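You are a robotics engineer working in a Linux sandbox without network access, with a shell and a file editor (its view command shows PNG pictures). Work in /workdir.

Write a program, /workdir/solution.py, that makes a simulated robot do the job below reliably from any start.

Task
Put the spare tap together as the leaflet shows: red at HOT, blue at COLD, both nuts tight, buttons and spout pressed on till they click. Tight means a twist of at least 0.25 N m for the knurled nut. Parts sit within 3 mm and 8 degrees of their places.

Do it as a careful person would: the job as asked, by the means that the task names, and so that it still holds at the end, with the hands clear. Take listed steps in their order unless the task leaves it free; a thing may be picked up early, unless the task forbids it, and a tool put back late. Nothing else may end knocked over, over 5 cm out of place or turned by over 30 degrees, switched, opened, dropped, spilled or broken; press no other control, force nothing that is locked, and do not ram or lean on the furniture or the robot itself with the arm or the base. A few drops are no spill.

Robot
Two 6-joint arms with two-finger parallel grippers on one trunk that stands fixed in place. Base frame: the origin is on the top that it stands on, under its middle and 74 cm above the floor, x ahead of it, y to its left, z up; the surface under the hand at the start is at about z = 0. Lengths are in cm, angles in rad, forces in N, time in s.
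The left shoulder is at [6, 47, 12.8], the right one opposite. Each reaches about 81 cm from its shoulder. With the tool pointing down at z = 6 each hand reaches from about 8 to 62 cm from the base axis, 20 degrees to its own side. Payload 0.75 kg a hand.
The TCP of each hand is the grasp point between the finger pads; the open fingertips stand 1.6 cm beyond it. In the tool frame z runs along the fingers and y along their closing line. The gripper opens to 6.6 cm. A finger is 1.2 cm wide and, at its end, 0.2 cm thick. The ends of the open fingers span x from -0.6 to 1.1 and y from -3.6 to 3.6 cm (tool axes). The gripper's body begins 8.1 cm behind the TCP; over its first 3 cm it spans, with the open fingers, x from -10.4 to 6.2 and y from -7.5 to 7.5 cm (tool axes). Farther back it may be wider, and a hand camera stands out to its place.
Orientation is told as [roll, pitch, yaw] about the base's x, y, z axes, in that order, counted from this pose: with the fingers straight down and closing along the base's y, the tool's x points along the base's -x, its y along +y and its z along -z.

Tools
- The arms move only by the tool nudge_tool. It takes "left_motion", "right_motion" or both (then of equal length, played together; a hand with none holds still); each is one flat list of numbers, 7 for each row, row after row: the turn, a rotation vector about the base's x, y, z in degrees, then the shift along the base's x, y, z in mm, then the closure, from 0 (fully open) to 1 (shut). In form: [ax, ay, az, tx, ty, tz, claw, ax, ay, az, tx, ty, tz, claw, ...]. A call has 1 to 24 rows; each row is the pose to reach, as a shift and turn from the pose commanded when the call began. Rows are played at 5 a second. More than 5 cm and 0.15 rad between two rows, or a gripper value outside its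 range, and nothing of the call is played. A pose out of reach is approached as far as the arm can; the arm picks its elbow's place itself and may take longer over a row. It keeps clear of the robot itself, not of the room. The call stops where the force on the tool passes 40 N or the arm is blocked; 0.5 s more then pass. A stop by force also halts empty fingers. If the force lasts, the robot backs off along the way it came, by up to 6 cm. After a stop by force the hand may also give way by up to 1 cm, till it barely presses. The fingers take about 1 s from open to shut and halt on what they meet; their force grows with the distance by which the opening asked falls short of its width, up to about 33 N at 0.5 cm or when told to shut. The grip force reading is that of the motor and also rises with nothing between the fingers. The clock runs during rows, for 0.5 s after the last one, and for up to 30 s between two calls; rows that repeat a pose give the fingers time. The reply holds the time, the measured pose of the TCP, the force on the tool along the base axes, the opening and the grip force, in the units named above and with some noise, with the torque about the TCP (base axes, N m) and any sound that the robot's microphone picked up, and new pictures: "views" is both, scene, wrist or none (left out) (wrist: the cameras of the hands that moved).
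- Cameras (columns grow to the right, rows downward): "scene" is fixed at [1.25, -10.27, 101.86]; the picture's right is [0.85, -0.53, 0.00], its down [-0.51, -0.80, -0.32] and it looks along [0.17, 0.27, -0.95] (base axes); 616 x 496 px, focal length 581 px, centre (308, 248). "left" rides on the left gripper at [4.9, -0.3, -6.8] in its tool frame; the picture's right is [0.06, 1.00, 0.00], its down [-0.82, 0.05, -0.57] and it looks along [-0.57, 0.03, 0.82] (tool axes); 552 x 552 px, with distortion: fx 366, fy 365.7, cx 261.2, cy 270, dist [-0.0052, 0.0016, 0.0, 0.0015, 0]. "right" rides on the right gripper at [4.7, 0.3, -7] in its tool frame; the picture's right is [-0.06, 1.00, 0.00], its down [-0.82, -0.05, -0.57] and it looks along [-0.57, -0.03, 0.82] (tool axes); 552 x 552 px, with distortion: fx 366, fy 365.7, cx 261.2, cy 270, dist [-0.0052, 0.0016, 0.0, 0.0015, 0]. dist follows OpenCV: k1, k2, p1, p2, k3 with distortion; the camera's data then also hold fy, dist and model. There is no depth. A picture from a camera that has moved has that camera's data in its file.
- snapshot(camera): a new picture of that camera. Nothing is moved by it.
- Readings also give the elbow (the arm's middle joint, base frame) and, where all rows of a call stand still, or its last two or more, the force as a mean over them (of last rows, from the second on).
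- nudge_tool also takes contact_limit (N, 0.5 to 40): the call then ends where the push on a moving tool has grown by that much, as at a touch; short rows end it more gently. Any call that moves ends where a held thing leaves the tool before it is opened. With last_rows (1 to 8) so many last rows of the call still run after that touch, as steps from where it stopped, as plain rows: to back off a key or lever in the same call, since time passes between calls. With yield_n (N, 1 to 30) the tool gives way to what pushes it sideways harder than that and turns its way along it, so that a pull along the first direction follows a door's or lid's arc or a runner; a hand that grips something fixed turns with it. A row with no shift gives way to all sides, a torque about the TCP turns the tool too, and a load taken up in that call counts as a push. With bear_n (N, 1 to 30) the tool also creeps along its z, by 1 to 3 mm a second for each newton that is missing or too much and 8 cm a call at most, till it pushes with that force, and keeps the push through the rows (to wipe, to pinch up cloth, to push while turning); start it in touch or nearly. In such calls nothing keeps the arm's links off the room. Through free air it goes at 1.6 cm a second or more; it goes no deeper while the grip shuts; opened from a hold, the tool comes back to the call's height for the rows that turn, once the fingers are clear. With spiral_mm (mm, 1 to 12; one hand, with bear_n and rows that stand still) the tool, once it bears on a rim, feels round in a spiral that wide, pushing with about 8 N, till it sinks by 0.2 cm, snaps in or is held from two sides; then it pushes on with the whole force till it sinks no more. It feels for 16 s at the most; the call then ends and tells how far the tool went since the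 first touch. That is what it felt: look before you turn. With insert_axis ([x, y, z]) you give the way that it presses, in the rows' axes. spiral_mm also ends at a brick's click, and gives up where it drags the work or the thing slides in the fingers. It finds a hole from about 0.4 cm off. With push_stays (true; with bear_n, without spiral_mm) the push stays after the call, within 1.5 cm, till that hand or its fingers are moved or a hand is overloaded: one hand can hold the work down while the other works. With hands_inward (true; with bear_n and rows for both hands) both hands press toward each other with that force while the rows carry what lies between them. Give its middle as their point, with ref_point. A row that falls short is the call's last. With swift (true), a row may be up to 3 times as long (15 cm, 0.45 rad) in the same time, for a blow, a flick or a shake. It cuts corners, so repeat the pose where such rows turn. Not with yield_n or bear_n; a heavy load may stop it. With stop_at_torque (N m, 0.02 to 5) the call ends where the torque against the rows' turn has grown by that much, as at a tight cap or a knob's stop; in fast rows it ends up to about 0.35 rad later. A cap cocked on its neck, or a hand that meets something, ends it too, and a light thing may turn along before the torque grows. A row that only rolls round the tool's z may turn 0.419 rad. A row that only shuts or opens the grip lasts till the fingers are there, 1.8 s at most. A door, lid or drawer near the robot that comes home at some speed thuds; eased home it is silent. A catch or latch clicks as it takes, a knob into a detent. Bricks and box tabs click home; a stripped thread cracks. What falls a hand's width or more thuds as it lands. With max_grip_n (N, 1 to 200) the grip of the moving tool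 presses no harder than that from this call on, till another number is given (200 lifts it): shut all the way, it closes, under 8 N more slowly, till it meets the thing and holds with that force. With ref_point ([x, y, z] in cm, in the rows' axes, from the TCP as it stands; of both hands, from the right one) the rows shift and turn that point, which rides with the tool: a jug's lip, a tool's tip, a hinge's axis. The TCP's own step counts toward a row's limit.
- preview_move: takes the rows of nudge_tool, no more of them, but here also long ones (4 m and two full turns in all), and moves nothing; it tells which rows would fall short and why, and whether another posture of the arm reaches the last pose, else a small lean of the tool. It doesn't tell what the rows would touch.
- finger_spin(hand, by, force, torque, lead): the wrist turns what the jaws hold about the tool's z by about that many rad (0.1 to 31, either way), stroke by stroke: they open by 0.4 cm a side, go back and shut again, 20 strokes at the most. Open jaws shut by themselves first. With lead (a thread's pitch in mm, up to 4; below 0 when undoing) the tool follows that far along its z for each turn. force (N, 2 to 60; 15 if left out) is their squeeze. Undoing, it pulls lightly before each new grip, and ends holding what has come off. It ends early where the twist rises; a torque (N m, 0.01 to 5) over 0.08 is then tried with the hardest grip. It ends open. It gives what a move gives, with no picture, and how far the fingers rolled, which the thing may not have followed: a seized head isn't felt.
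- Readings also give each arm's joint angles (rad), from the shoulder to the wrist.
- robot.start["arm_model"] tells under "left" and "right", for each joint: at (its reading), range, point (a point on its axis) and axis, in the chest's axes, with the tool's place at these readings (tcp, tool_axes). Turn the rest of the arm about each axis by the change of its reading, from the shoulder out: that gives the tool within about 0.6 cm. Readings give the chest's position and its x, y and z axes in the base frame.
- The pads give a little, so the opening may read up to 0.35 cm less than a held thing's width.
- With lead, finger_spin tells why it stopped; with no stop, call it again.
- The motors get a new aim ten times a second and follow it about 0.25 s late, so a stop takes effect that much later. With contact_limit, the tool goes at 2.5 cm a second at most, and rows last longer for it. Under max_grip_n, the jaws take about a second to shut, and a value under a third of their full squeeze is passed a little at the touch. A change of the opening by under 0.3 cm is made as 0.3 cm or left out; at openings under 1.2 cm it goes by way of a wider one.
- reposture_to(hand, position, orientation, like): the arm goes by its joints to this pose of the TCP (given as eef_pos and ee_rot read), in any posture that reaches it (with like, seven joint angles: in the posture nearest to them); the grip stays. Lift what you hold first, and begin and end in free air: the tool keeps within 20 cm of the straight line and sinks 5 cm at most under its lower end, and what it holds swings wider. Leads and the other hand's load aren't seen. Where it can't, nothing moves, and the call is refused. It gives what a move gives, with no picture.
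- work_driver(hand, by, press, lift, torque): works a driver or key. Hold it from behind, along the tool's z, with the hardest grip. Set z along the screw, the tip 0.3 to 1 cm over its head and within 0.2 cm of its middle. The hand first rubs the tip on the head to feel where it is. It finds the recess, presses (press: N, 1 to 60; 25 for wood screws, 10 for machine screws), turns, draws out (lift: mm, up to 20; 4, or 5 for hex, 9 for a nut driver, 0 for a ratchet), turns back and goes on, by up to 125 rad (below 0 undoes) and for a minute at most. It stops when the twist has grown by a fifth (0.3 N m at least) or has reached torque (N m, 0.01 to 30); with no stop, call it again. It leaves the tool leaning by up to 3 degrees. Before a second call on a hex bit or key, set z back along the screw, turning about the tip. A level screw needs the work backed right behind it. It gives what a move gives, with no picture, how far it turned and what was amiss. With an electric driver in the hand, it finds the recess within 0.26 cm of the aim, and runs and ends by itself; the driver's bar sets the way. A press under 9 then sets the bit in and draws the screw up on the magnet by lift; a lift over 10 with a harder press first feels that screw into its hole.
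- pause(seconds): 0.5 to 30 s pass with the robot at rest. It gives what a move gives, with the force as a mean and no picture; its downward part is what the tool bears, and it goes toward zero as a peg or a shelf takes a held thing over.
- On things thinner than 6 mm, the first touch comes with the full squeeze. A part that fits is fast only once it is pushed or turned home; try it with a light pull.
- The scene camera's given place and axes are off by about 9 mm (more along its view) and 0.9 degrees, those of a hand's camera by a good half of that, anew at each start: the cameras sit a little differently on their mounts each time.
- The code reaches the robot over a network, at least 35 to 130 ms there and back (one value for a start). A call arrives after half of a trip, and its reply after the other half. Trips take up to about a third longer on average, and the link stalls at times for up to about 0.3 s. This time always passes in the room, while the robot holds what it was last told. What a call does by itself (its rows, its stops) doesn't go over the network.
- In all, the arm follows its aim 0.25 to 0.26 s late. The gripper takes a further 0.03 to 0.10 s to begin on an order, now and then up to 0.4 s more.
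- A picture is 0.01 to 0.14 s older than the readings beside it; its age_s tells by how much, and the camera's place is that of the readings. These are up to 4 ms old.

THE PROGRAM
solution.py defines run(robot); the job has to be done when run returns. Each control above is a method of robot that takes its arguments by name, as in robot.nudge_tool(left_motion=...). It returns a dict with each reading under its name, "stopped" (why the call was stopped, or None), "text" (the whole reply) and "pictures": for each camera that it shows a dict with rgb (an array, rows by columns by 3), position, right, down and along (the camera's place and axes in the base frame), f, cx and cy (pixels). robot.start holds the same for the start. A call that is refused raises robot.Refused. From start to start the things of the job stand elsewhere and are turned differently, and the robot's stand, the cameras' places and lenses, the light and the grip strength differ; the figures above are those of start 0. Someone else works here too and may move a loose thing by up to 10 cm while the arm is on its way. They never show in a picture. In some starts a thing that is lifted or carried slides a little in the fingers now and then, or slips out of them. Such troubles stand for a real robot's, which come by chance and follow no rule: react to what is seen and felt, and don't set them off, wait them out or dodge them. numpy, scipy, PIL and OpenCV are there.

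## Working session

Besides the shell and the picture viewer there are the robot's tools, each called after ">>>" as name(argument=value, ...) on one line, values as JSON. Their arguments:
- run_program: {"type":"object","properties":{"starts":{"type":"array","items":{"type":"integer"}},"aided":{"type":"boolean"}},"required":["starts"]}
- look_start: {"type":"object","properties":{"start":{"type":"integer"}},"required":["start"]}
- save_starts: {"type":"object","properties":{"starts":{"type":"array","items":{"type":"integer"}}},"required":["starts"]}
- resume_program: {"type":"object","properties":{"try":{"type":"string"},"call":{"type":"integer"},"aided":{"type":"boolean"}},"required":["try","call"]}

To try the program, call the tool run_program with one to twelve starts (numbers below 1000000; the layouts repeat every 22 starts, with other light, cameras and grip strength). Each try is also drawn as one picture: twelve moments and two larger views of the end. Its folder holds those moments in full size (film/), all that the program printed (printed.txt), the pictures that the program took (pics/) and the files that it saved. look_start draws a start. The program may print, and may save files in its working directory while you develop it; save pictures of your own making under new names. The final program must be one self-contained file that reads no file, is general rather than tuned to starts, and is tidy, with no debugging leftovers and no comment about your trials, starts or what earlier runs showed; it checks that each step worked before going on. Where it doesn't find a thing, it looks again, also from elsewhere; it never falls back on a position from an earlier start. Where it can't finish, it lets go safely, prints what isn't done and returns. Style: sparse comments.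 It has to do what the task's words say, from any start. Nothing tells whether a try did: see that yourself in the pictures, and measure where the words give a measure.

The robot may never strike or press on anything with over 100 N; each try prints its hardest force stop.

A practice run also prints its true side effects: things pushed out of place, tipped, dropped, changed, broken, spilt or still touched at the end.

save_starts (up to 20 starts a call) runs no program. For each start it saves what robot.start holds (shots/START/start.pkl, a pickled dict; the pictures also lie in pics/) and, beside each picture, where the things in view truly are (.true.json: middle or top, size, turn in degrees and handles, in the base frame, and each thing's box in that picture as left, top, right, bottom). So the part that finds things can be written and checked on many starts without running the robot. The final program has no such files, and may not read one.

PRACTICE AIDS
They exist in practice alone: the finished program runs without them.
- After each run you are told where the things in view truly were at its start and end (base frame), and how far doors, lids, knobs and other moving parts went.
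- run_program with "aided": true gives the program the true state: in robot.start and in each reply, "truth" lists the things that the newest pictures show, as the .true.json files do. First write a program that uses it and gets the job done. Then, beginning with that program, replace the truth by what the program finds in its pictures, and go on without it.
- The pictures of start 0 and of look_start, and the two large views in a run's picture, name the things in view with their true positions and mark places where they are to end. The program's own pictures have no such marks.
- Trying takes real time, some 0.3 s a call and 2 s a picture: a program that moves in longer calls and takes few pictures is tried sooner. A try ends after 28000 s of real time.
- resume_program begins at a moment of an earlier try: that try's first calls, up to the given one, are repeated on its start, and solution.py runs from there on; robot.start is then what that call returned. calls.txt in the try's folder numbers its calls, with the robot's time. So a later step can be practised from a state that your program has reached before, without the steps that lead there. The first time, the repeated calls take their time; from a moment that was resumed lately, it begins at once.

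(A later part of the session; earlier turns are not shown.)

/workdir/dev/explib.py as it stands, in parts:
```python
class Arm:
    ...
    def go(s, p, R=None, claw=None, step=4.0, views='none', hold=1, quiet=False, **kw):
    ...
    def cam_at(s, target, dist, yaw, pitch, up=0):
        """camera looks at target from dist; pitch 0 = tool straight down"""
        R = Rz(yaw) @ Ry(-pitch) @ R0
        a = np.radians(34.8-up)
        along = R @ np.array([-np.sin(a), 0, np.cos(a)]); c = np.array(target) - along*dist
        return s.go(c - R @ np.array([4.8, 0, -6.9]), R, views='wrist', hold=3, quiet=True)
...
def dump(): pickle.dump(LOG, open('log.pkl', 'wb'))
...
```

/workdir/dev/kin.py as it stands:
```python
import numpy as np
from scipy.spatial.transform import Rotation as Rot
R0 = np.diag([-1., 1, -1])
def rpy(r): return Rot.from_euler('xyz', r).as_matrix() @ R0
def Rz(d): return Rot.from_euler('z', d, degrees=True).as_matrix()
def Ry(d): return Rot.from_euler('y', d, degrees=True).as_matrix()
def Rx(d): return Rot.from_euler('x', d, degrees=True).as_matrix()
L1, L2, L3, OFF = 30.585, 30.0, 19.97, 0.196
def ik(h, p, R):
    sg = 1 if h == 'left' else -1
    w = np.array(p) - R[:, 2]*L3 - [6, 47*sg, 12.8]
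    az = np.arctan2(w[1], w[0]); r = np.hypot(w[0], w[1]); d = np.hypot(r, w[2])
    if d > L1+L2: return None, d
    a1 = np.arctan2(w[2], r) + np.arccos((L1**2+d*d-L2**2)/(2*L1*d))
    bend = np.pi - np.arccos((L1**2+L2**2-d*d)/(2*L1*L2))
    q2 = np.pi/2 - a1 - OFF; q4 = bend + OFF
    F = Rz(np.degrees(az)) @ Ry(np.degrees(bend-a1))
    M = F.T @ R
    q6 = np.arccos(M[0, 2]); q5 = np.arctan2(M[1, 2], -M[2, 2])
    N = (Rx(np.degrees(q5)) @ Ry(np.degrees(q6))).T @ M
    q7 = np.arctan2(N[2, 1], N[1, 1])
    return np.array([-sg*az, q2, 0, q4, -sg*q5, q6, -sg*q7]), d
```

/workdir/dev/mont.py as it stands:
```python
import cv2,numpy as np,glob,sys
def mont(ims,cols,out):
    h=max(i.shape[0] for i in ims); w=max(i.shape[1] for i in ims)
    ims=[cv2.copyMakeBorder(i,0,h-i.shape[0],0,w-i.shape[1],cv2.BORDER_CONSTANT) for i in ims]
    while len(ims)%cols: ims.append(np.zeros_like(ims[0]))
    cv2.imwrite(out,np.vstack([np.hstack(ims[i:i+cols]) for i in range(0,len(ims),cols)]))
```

View /workdir/pics/m1.png

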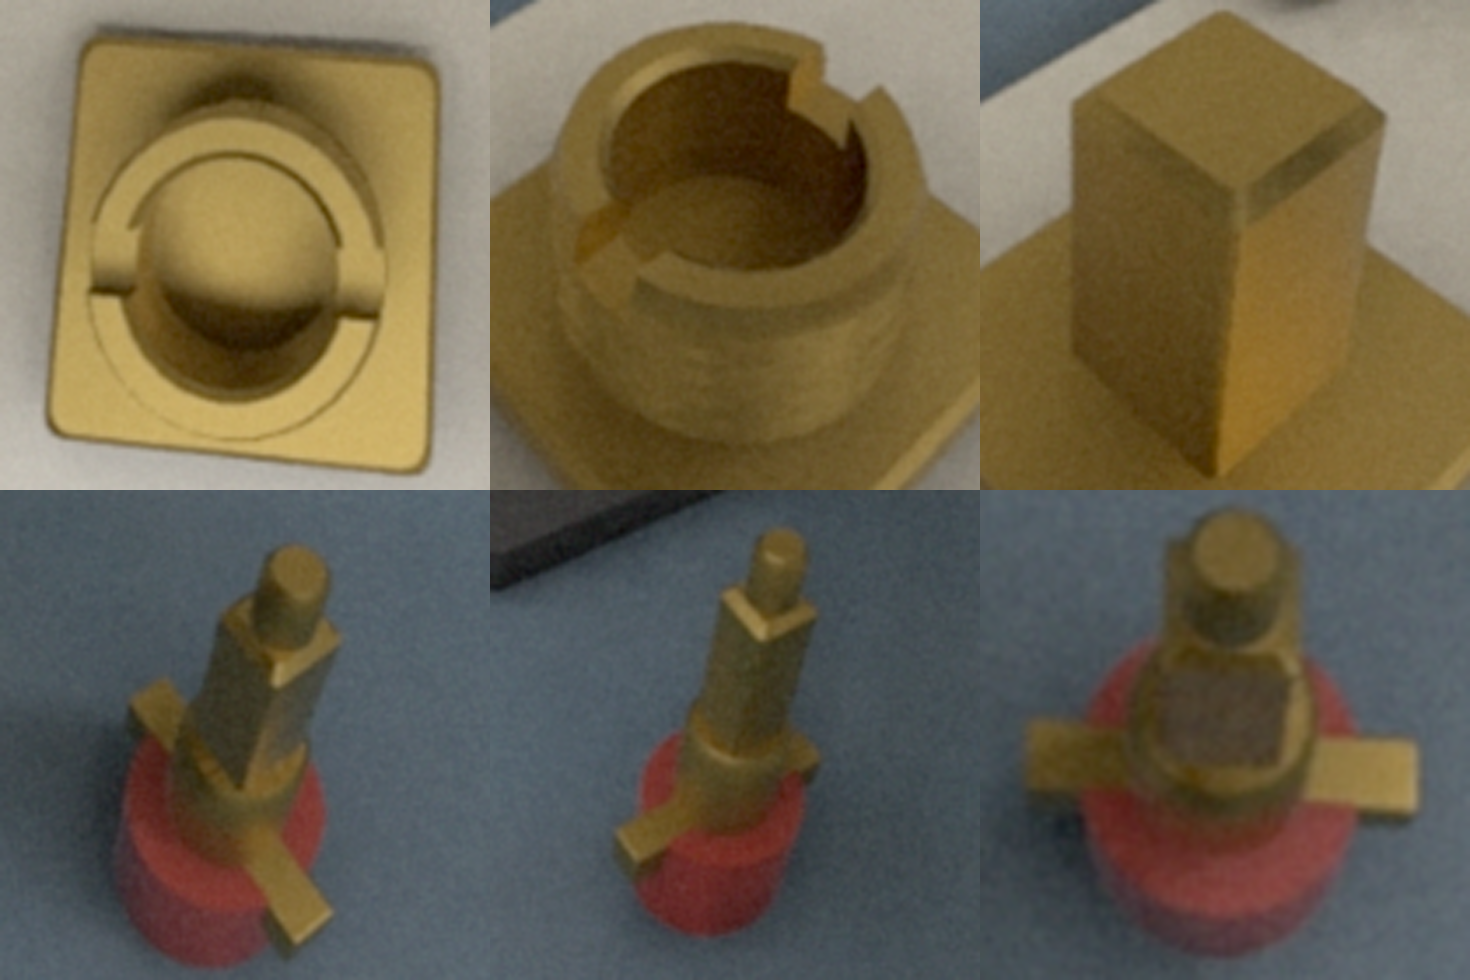

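```bash
cd /workdir; python3 -c "
import sys; sys.path.insert(0,'dev')
from mont import *
import pickle
ims=[]
for i in range(7,31):
    d=pickle.load(open(f'shots/{i}/start.pkl','rb')); p=d['pictures']['scene']
    xs,ys=np.meshgrid(np.arange(62,-4,-.28),np.arange(56,-52,-.28),indexing='ij')
    P=np.stack([xs,ys,xs*0+1],-1)-p['position']
    z=P@p['along']; u=P@p['right']/z*p['f']+p['cx']; v=P@p['down']/z*p['f']+p['cy']
    im=cv2.remap(p['rgb'][...,::-1].copy(),u.astype('f4'),v.astype('f4'),cv2.INTER_LINEAR)
    cv2.putText(im,str(i),(5,20),0,.6,(0,255,255),1); ims.append(im)
mont(ims,4,'pics/m1.png')
"
```

```text
(no output)
```

View /workdir/pics/m1.png

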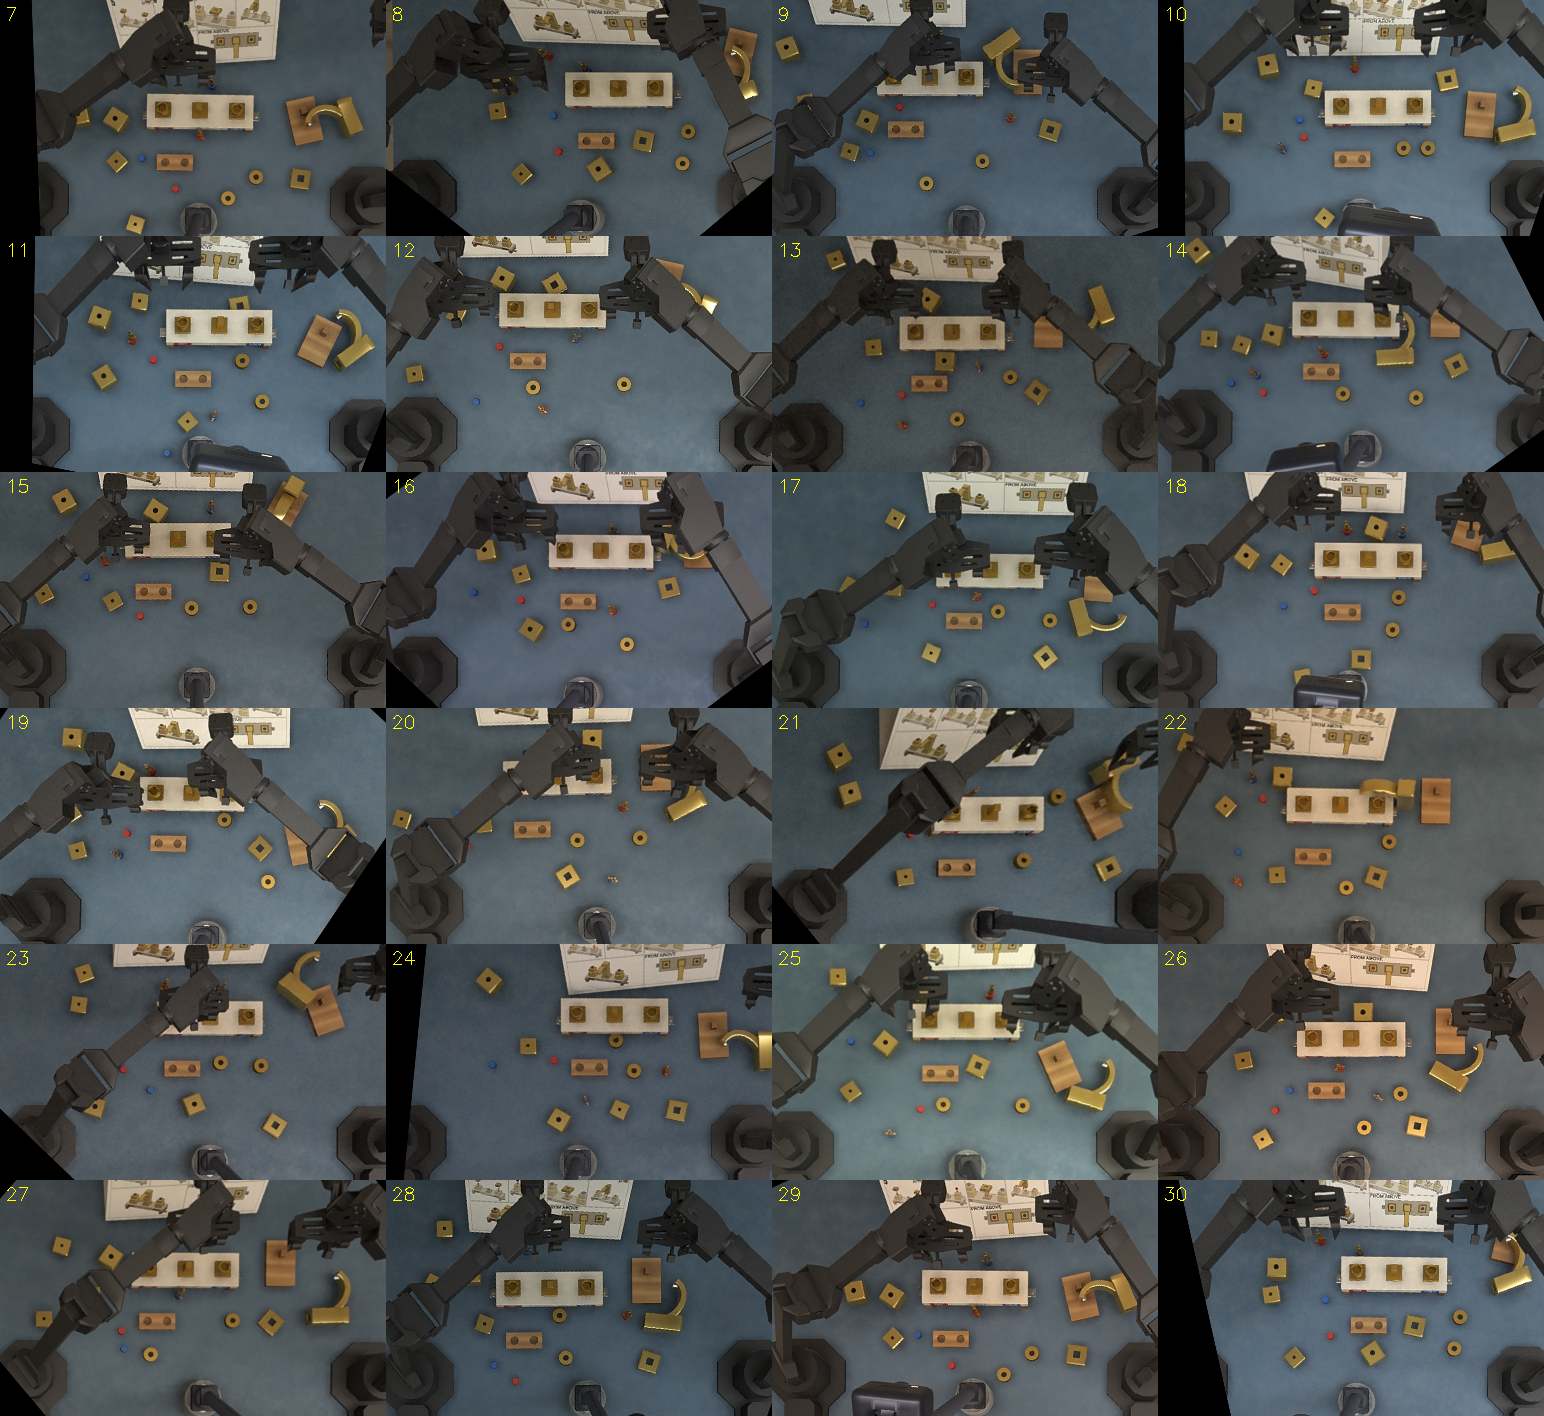

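```bash
cd /workdir; cat dev/kin.py dev/explib.py > solution.py; cat >> solution.py <<'EOF'
def run(robot):
    L, R = Arm(robot,'left'), Arm(robot,'right')
    R.go([25,-30,25],R0,quiet=True); L.go([25,25,25],R0,quiet=True)
    rng = np.random.default_rng(int(robot.start['left_eef_pos'][0]*100))
    for A,sg in ((L,1),(R,-1)):
        for c in ([36,12*sg,16],[22,25*sg,14]):
            A.go(c,R0,quiet=True)
            for k in range(25):
                s = rng.choice([.1,.3,.6,1.2])
                A.go(np.array(c)+rng.normal(size=3)*s*[1,1,.8], Rot.from_rotvec(rng.normal(size=3)*s*.02).as_matrix()@R0, quiet=True, hold=int(rng.integers(0,4)))
                if k%8==0: A.go(A.p,quiet=True,hold=5)
        A.go([25,30*sg,25],R0,quiet=True)
    L.go([30,20,12],Ry(-0)@R0,quiet=True)
    L.go([45,40,14],Rz(-30)@Ry(-20)@R0,quiet=True)
    for c in (0,.3,.6,.85,1): L.go(L.p,claw=c,hold=7,views='wrist')
    L.go([30,20,20],R0,claw=0,quiet=True)
    for yaw in (0,45,90,-90):
        L.go([27,10,18],Rz(yaw)@R0,quiet=True)
        R.cam_at([27,10,24],30,70,50,10)
        if yaw in (0,90): R.cam_at([27,10,20],19,70,55,15); R.cam_at([27,10,24],30,70,50,10)
    dump()
EOF
```

```text
(no output)
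```

>>> run_program(starts=[5,13,17,24])

```text
start 5: the program ran to its end; ended at 200 s after 144 calls; force stops 0; side effects: none; picture: runs/007_start5/film.png
truly, at the start (base frame, cm): red cartridge middle [42.6, 10.0, 3.2], turned 49.0 degrees; valve cover middle [27.7, 30.5, 1.7], turned 95.0 degrees; square handle middle [21.8, 43.4, 1.1], turned 2.0 degrees; blue cartridge middle [28.8, 5.9, 3.2], turned 22.0 degrees; valve cover middle [38.6, 25.1, 1.7], turned 145.0 degrees; spout flange middle [21.4, -19.8, 0.7], turned -130.0 degrees; knurled nut middle [12.3, 13.7, 0.8], turned -142.0 degrees; red button middle [18.8, 21.8, 0.6], turned 6.0 degrees; knurled nut middle [21.8, -8.8, 0.8], turned 133.0 degrees; blue button middle [13.9, 21.0, 0.6], turned 102.0 degrees; tap spout middle [27.8, -34.7, 2.1], turned 91.0 degrees; spout stand middle [37.7, -22.0, 1.7], turned -90.0 degrees; cartridge stand middle [21.5, 12.0, 0.7], turned -90.0 degrees; leaflet middle [60.4, 6.0, 13.3], turned -87.0 degrees
truly, at the end (base frame, cm): red cartridge middle [42.6, 10.0, 3.2], turned 49.0 degrees; valve cover middle [27.7, 30.5, 1.7], turned 95.0 degrees; square handle middle [21.8, 43.4, 1.1], turned 2.0 degrees; blue cartridge middle [28.8, 5.9, 3.2], turned 22.0 degrees; valve cover middle [38.6, 25.1, 1.7], turned 145.0 degrees; square handle middle [41.9, 38.6, 1.1], turned 75.0 degrees; spout flange middle [21.4, -19.8, 0.7], turned -130.0 degrees; knurled nut middle [12.3, 13.7, 0.8], turned -142.0 degrees; red button middle [18.8, 21.8, 0.6], turned 6.0 degrees; knurled nut middle [21.8, -8.8, 0.8], turned 133.0 degrees; blue button middle [13.9, 21.0, 0.6], turned 102.0 degrees; tap spout middle [27.8, -34.7, 2.1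], turned 91.0 degrees; cartridge stand middle [21.5, 12.0, 0.7], turned -90.0 degrees; leaflet middle [60.4, 6.0, 13.3], turned -87.0 degrees; spout stand middle [37.7, -22.0, 1.7], turned -90.0 degrees
l [45. 40. 14.] err [-0.46  0.16  0.06] [-0.8  1.1 -0.2] F [-4.2, 0.4, -0.3] 6.59 
l [45. 40. 14.] err [-0.4   0.21  0.09] [-0.7  0.9 -0.3] F [-3.7, 0.5, -0.4] 4.59 
l [45. 40. 14.] err [-0.33  0.17  0.13] [-1.   0.8 -0.4] F [-3.1, -0.6, 0.2] 2.59 
l [45. 40. 14.] err [-0.3   0.23  0.14] [-0.9  0.7 -0.4] F [-2.5, 1.0, -0.8] 1.0 
l [45. 40. 14.] err [-0.27  0.22  0.16] [-0.9  0.7 -0.4] F [-3.0, 0.3, 0.0] 0.0

start 13: the program ran to its end; ended at 197 s after 144 calls; force stops 0; side effects: none; picture: runs/007_start13/film.png
truly, at the start (base frame, cm): red cartridge middle [9.8, 19.4, 3.2], turned -111.0 degrees; valve cover middle [27.4, 7.3, 1.7], turned -4.0 degrees; square handle middle [31.6, 27.5, 1.1], turned -85.0 degrees; blue cartridge middle [26.0, -2.1, 3.2], turned 6.0 degrees; valve cover middle [44.5, 11.9, 1.7], turned -31.0 degrees; square handle middle [56.3, 38.0, 1.1], turned 111.0 degrees; spout flange middle [19.2, -18.2, 0.7], turned 52.0 degrees; knurled nut middle [11.5, 4.1, 0.8], turned -152.0 degrees; red button middle [18.4, 19.8, 0.6], turned 88.0 degrees; knurled nut middle [23.2, -10.8, 0.8], turned -178.0 degrees; blue button middle [16.2, 31.5, 0.6], turned -104.0 degrees; tap spout middle [40.4, -31.8, 2.1], turned -159.0 degrees; spout stand middle [37.8, -21.7, 1.7], turned -91.0 degrees; cartridge stand middle [21.5, 12.0, 0.7], turned -90.0 degrees; leaflet middle [60.6, 10.0, 13.3], turned -92.0 degrees
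truly, at the end (base frame, cm): red cartridge middle [9.8, 19.4, 3.2], turned -111.0 degrees; valve cover middle [27.4, 7.3, 1.7], turned -4.0 degrees; square handle middle [31.6, 27.5, 1.1], turned -85.0 degrees; blue cartridge middle [26.0, -2.1, 3.2], turned 6.0 degrees; valve cover middle [44.5, 11.9, 1.7], turned -31.0 degrees; square handle middle [56.3, 38.0, 1.1], turned 111.0 degrees; spout flange middle [19.2, -18.2, 0.7], turned 52.0 degrees; knurled nut middle [11.5, 4.1, 0.8], turned -152.0 degrees; red button middle [18.4, 19.8, 0.6], turned 88.0 degrees; blue button middle [16.2, 31.5, 0.6], turned -104.0 degrees; tap spout middle [40.4, -31.8, 2.1], turned -159.0 degrees; cartridge stand middle [21.5, 12.0, 0.7], turned -90.0 degrees; leaflet middle [60.6, 10.0, 13.3], turned -92.0 degrees; spout stand middle [37.8, -21.7, 1.7], turned -91.0 degrees
l [45. 40. 14.] err [-0.56 -0.03  0.05] [-0.8  0.8 -0.4] F [-4.0, 0.5, -1.4] 6.6 
l [45. 40. 14.] err [-0.51 -0.01  0.07] [-0.8  0.7 -0.4] F [-2.2, 0.0, 0.3] 4.6 
l [45. 40. 14.] err [-0.44  0.03  0.1 ] [-0.8  0.7 -0.5] F [-2.0, -0.2, 0.7] 2.6 
l [45. 40. 14.] err [-0.4   0.06  0.13] [-0.8  0.6 -0.5] F [-3.1, 0.2, 0.3] 1.0 
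l [45. 40. 14.] err [-0.36  0.08  0.15] [-1.   0.6 -0.4] F [-4.7, 0.0, -2.3] 0.0

start 17: the program ran to its end; ended at 190 s after 144 calls; force stops 0; side effects: none; picture: runs/007_start17/film.png
truly, at the start (base frame, cm): red cartridge middle [28.2, -1.5, 3.2], turned 127.0 degrees; valve cover middle [29.8, 33.1, 1.7], turned -30.0 degrees; square handle middle [49.5, 21.6, 1.1], turned 62.0 degrees; blue cartridge middle [42.9, 2.6, 3.2], turned 29.0 degrees; valve cover middle [30.7, 21.8, 1.7], turned -94.0 degrees; square handle middle [12.4, 10.9, 1.1], turned 69.0 degrees; spout flange middle [11.8, -20.7, 0.7], turned 40.0 degrees; knurled nut middle [24.2, -7.4, 0.8], turned 15.0 degrees; red button middle [26.0, 11.0, 0.6], turned 105.0 degrees; knurled nut middle [21.9, -21.8, 0.8], turned -147.0 degrees; blue button middle [20.3, 29.9, 0.6], turned -113.0 degrees; tap spout middle [23.6, -34.7, 2.1], turned 15.0 degrees; cartridge stand middle [21.5, 2.0, 0.7], turned -90.0 degrees; spout stand middle [33.8, -35.4, 1.7], turned -93.0 degrees; leaflet middle [61.5, -8.6, 13.3], turned -90.0 degrees
truly, at the end (base frame, cm): red cartridge middle [28.2, -1.5, 3.2], turned 127.0 degrees; valve cover middle [29.8, 33.1, 1.7], turned -30.0 degrees; square handle middle [49.5, 21.6, 1.1], turned 62.0 degrees; blue cartridge middle [42.9, 2.6, 3.2], turned 29.0 degrees; valve cover middle [30.7, 21.8, 1.7], turned -94.0 degrees; square handle middle [12.4, 10.9, 1.1], turned 69.0 degrees; spout flange middle [11.8, -20.7, 0.7], turned 40.0 degrees; knurled nut middle [24.2, -7.4, 0.8], turned 15.0 degrees; red button middle [26.0, 11.0, 0.6], turned 105.0 degrees; blue button middle [20.3, 29.9, 0.6], turned -113.0 degrees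; tap spout middle [23.6, -34.7, 2.1], turned 15.0 degrees; cartridge stand middle [21.5, 2.0, 0.7], turned -90.0 degrees; leaflet middle [61.5, -8.6, 13.3], turned -90.0 degrees; spout stand middle [33.8, -35.4, 1.7], turned -93.0 degrees
l [45. 40. 14.] err [-0.37  0.11  0.7 ] [-1.2  1.1 -0.5] F [-4.0, -0.5, -0.9] 6.6 
l [45. 40. 14.] err [-0.32  0.12  0.73] [-1.2  1.  -0.5] F [-2.3, -0.5, -1.3] 4.59 
l [45. 40. 14.] err [-0.26  0.15  0.76] [-1.2  0.9 -0.6] F [-3.4, 0.4, -1.1] 2.61 
l [45. 40. 14.] err [-0.2   0.15  0.78] [-1.2  0.8 -0.5] F [-1.7, -0.1, 0.9] 0.99 
l [45. 40. 14.] err [-0.19  0.12  0.79] [-1.2  0.9 -0.6] F [-3.5, -0.3, -0.3] 0.0

start 24: the program ran to its end; ended at 192 s after 144 calls; force stops 0; side effects: none; picture: runs/007_start24/film.png
truly, at the start (base frame, cm): red cartridge middle [25.4, -24.2, 3.2], turned -1.0 degrees; valve cover middle [11.8, 5.3, 1.7], turned 149.0 degrees; square handle middle [14.8, -11.3, 1.1], turned -115.0 degrees; blue cartridge middle [17.4, -2.1, 3.2], turned -158.0 degrees; valve cover middle [49.8, 24.1, 1.7], turned -41.0 degrees; square handle middle [32.3, 13.8, 1.1], turned 90.0 degrees; spout flange middle [14.7, -27.1, 0.7], turned -102.0 degrees; knurled nut middle [34.0, -10.3, 0.8], turned -174.0 degrees; red button middle [28.6, 6.8, 0.6], turned 118.0 degrees; knurled nut middle [25.5, -15.3, 0.8], turned -85.0 degrees; blue button middle [27.4, 23.8, 0.6], turned 107.0 degrees; tap spout middle [30.7, -45.8, 2.6], turned -102.0 degrees; spout stand middle [35.5, -37.4, 1.7], turned -87.0 degrees; leaflet middle [58.6, -17.2, 13.3], turned -84.0 degrees
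truly, at the end (base frame, cm): valve cover middle [11.8, 5.3, 1.7], turned 149.0 degrees; square handle middle [14.8, -11.3, 1.1], turned -115.0 degrees; blue cartridge middle [17.4, -2.1, 3.2], turned -158.0 degrees; valve cover middle [49.8, 24.1, 1.7], turned -41.0 degrees; square handle middle [32.3, 13.8, 1.1], turned 90.0 degrees; spout flange middle [14.7, -27.1, 0.7], turned -102.0 degrees; red button middle [28.6, 6.8, 0.6], turned 118.0 degrees; blue button middle [27.4, 23.8, 0.6], turned 107.0 degrees; tap spout middle [30.7, -45.8, 2.6], turned -102.0 degrees; cartridge stand middle [26.5, -3.0, 0.7], turned -90.0 degrees; leaflet middle [58.6, -17.2, 13.3], turned -84.0 degrees; spout stand middle [35.5, -37.4, 1.7], turned -87.0 degrees
l [45. 40. 14.] err [-0.55  0.06  0.04] [-0.2  0.1 -0.3] F [-4.1, 0.3, -0.3] 6.6 
l [45. 40. 14.] err [-0.5   0.07  0.07] [-0.4  0.1 -0.2] F [-1.7, -0.7, 0.3] 4.59 
l [45. 40. 14.] err [-0.47  0.08  0.1 ] [-0.3  0.  -0.1] F [-2.4, 0.3, 0.9] 2.6 
l [45. 40. 14.] err [-0.42  0.07  0.12] [-0.3 -0.1 -0.1] F [-2.3, 0.2, -0.2] 0.99 
l [45. 40. 14.] err [-0.34  0.05  0.14] [-0.3 -0.2 -0.1] F [-0.6, 0.3, 0.8] 0.0
```

```bash
cd /workdir; ls -d runs/*; for d in $(ls -d runs/* | tail -4); do stat -c '%y' $d/log.pkl; done
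```

```text
runs/003_start2
runs/004_start0
runs/005_start0
runs/006_start0
runs/007_start13
runs/007_start17
runs/007_start24
runs/007_start5
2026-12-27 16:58:45.263904801 +0000
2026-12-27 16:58:38.639904522 +0000
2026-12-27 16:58:39.595904562 +0000
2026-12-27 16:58:43.723904736 +0000
```

```bash
cd /workdir; python3 -c "
import sys; sys.path.insert(0,'dev')
from mont import *
g=lambda x:(255*(cv2.imread(x)/255.)**.55).astype('uint8')
f=sorted(glob.glob('runs/007_start17/pics/*t.png'))[2:]
print(len(f))
mont([g(x)[::-1,::-1] for x in [f[0],f[2],f[4],f[5],f[6],f[8],f[9],f[10],f[12]]],3,'pics/m1.png')
"; python3 - <<'EOF'
import pickle,numpy as np,sys
sys.path.insert(0,'/workdir/dev')
from kin import *
np.set_printoptions(linewidth=200,suppress=True,precision=1)
L=pickle.load(open('/workdir/runs/007_start17/log.pkl','rb'))
J=[0,1,3,4,5,6]
pq=None
for i,(h,p,R,o) in enumerate(L[2:26]):
    qc=ik(h,p,R)[0][J]; qm=ik(h,o[h+'_eef_pos'],rpy(o[h+'_ee_rot']))[0][J]
    if pq is not None: print('dcmd',(1000*(qc-pq[0])).round().astype(int),'dm',(1000*(qm-pq[1])).round().astype(int),'err',(1000*(qm-qc)).round().astype(int),round(o['t']-pq[2],1))
    pq=qc,qm,o['t']
EOF
```

```text
13
dcmd [  1  25  -2 -14  -1  44] dm [  4  23  -5 -12  -5  44] err [-10 -32  33   8 -13 -14] 0.8
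dcmd [0 0 0 0 0 0] dm [ 1  5 -3 -2  2  1] err [ -9 -26  30   7 -12 -13] 1.8
dcmd [  1 -12 -11  15   4 -47] dm [  0   0 -14  15  10 -39] err [-10 -15  27   6  -6  -5] 1.1
dcmd [ -9 -17  21   3  -9  -6] dm [-2  0  5  5 -4 -3] err [-4  3 11  8 -2 -2] 1.4
dcmd [  9  26 -47 -11  23  20] dm [  7  -1 -31 -12  15  18] err [ -5 -24  27   8 -10  -4] 0.9
dcmd [ -9 -20  50   9 -32 -24] dm [ -3   1  29   5 -18 -22] err [ 1 -3  6  4  4 -2] 1.0
dcmd [  5  -4 -18   0  35  21] dm [ 0 -2 -5  0 28 18] err [-5 -1 19  5 -3 -5] 1.1
dcmd [  0   0  12   0 -25 -13] dm [ -1   0  -1   2 -18 -10] err [-5  0  5  6  3 -1] 1.2
dcmd [-64 -18 -27   7  67 -84] dm [-58   0 -20   5  59 -85] err [ 1 19 12  4 -5 -2] 0.8
dcmd [  17  -27  161    5 -175   20] dm [   7  -39  151    6 -163   12] err [ -8   7   3   5   8 -10] 1.3
dcmd [0 0 0 0 0 0] dm [ 0 -1  1  0  0  0] err [ -8   7   4   5   7 -10] 1.8
dcmd [  38  -24 -105   13  179   33] dm [ 37 -20 -94  10 167  34] err [-8 11 15  2 -5 -9] 0.9
dcmd [  21   62   14   -4 -105   66] dm [ 23  33  -2   1 -94  69] err [ -7 -19   0   8   6  -6] 1.2
dcmd [  4  -7 -30 -39  33  -8] dm [  3   1 -15 -38  22  -4] err [ -8 -12  15   9  -5  -2] 0.9
dcmd [  2  85 -83   0   8 -21] dm [  1  71 -71  -2   3 -19] err [ -9 -25  27   7 -10  -1] 1.0
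dcmd [ -22 -143  126    1    4    1] dm [ -17 -108  104    0    4   -6] err [ -4  10   5   6 -10  -8] 1.3
dcmd [ 23  90 -95  12  16  20] dm [ 20  47 -65   8  11  21] err [ -7 -33  35   3 -15  -7] 0.8
dcmd [  -2  -89  191   25 -127  -15] dm [   1  -44  159   24 -107  -12] err [-4 12  3  2  5 -4] 1.2
dcmd [-28  17 -88 -28  92 -18] dm [-26   0 -70 -25  81 -13] err [-2 -6 21  5 -6  2] 0.9
dcmd [0 0 0 0 0 0] dm [-1 -1 -1  1  0 -1] err [-3 -6 21  6 -6  0] 1.8
dcmd [  8  38 -40  14   3  -9] dm [  2  17 -35  13   1 -12] err [ -9 -27  26   5  -8  -3] 1.3
dcmd [  5  20 -31  -5   9  18] dm [  7  20 -29  -1   7  16] err [ -7 -27  28   8 -10  -5] 1.0
dcmd [ 11 -17  30   8 -47  20] dm [ 14   0   3   2 -31  22] err [-5 -9  0  3  6 -4] 1.2
```

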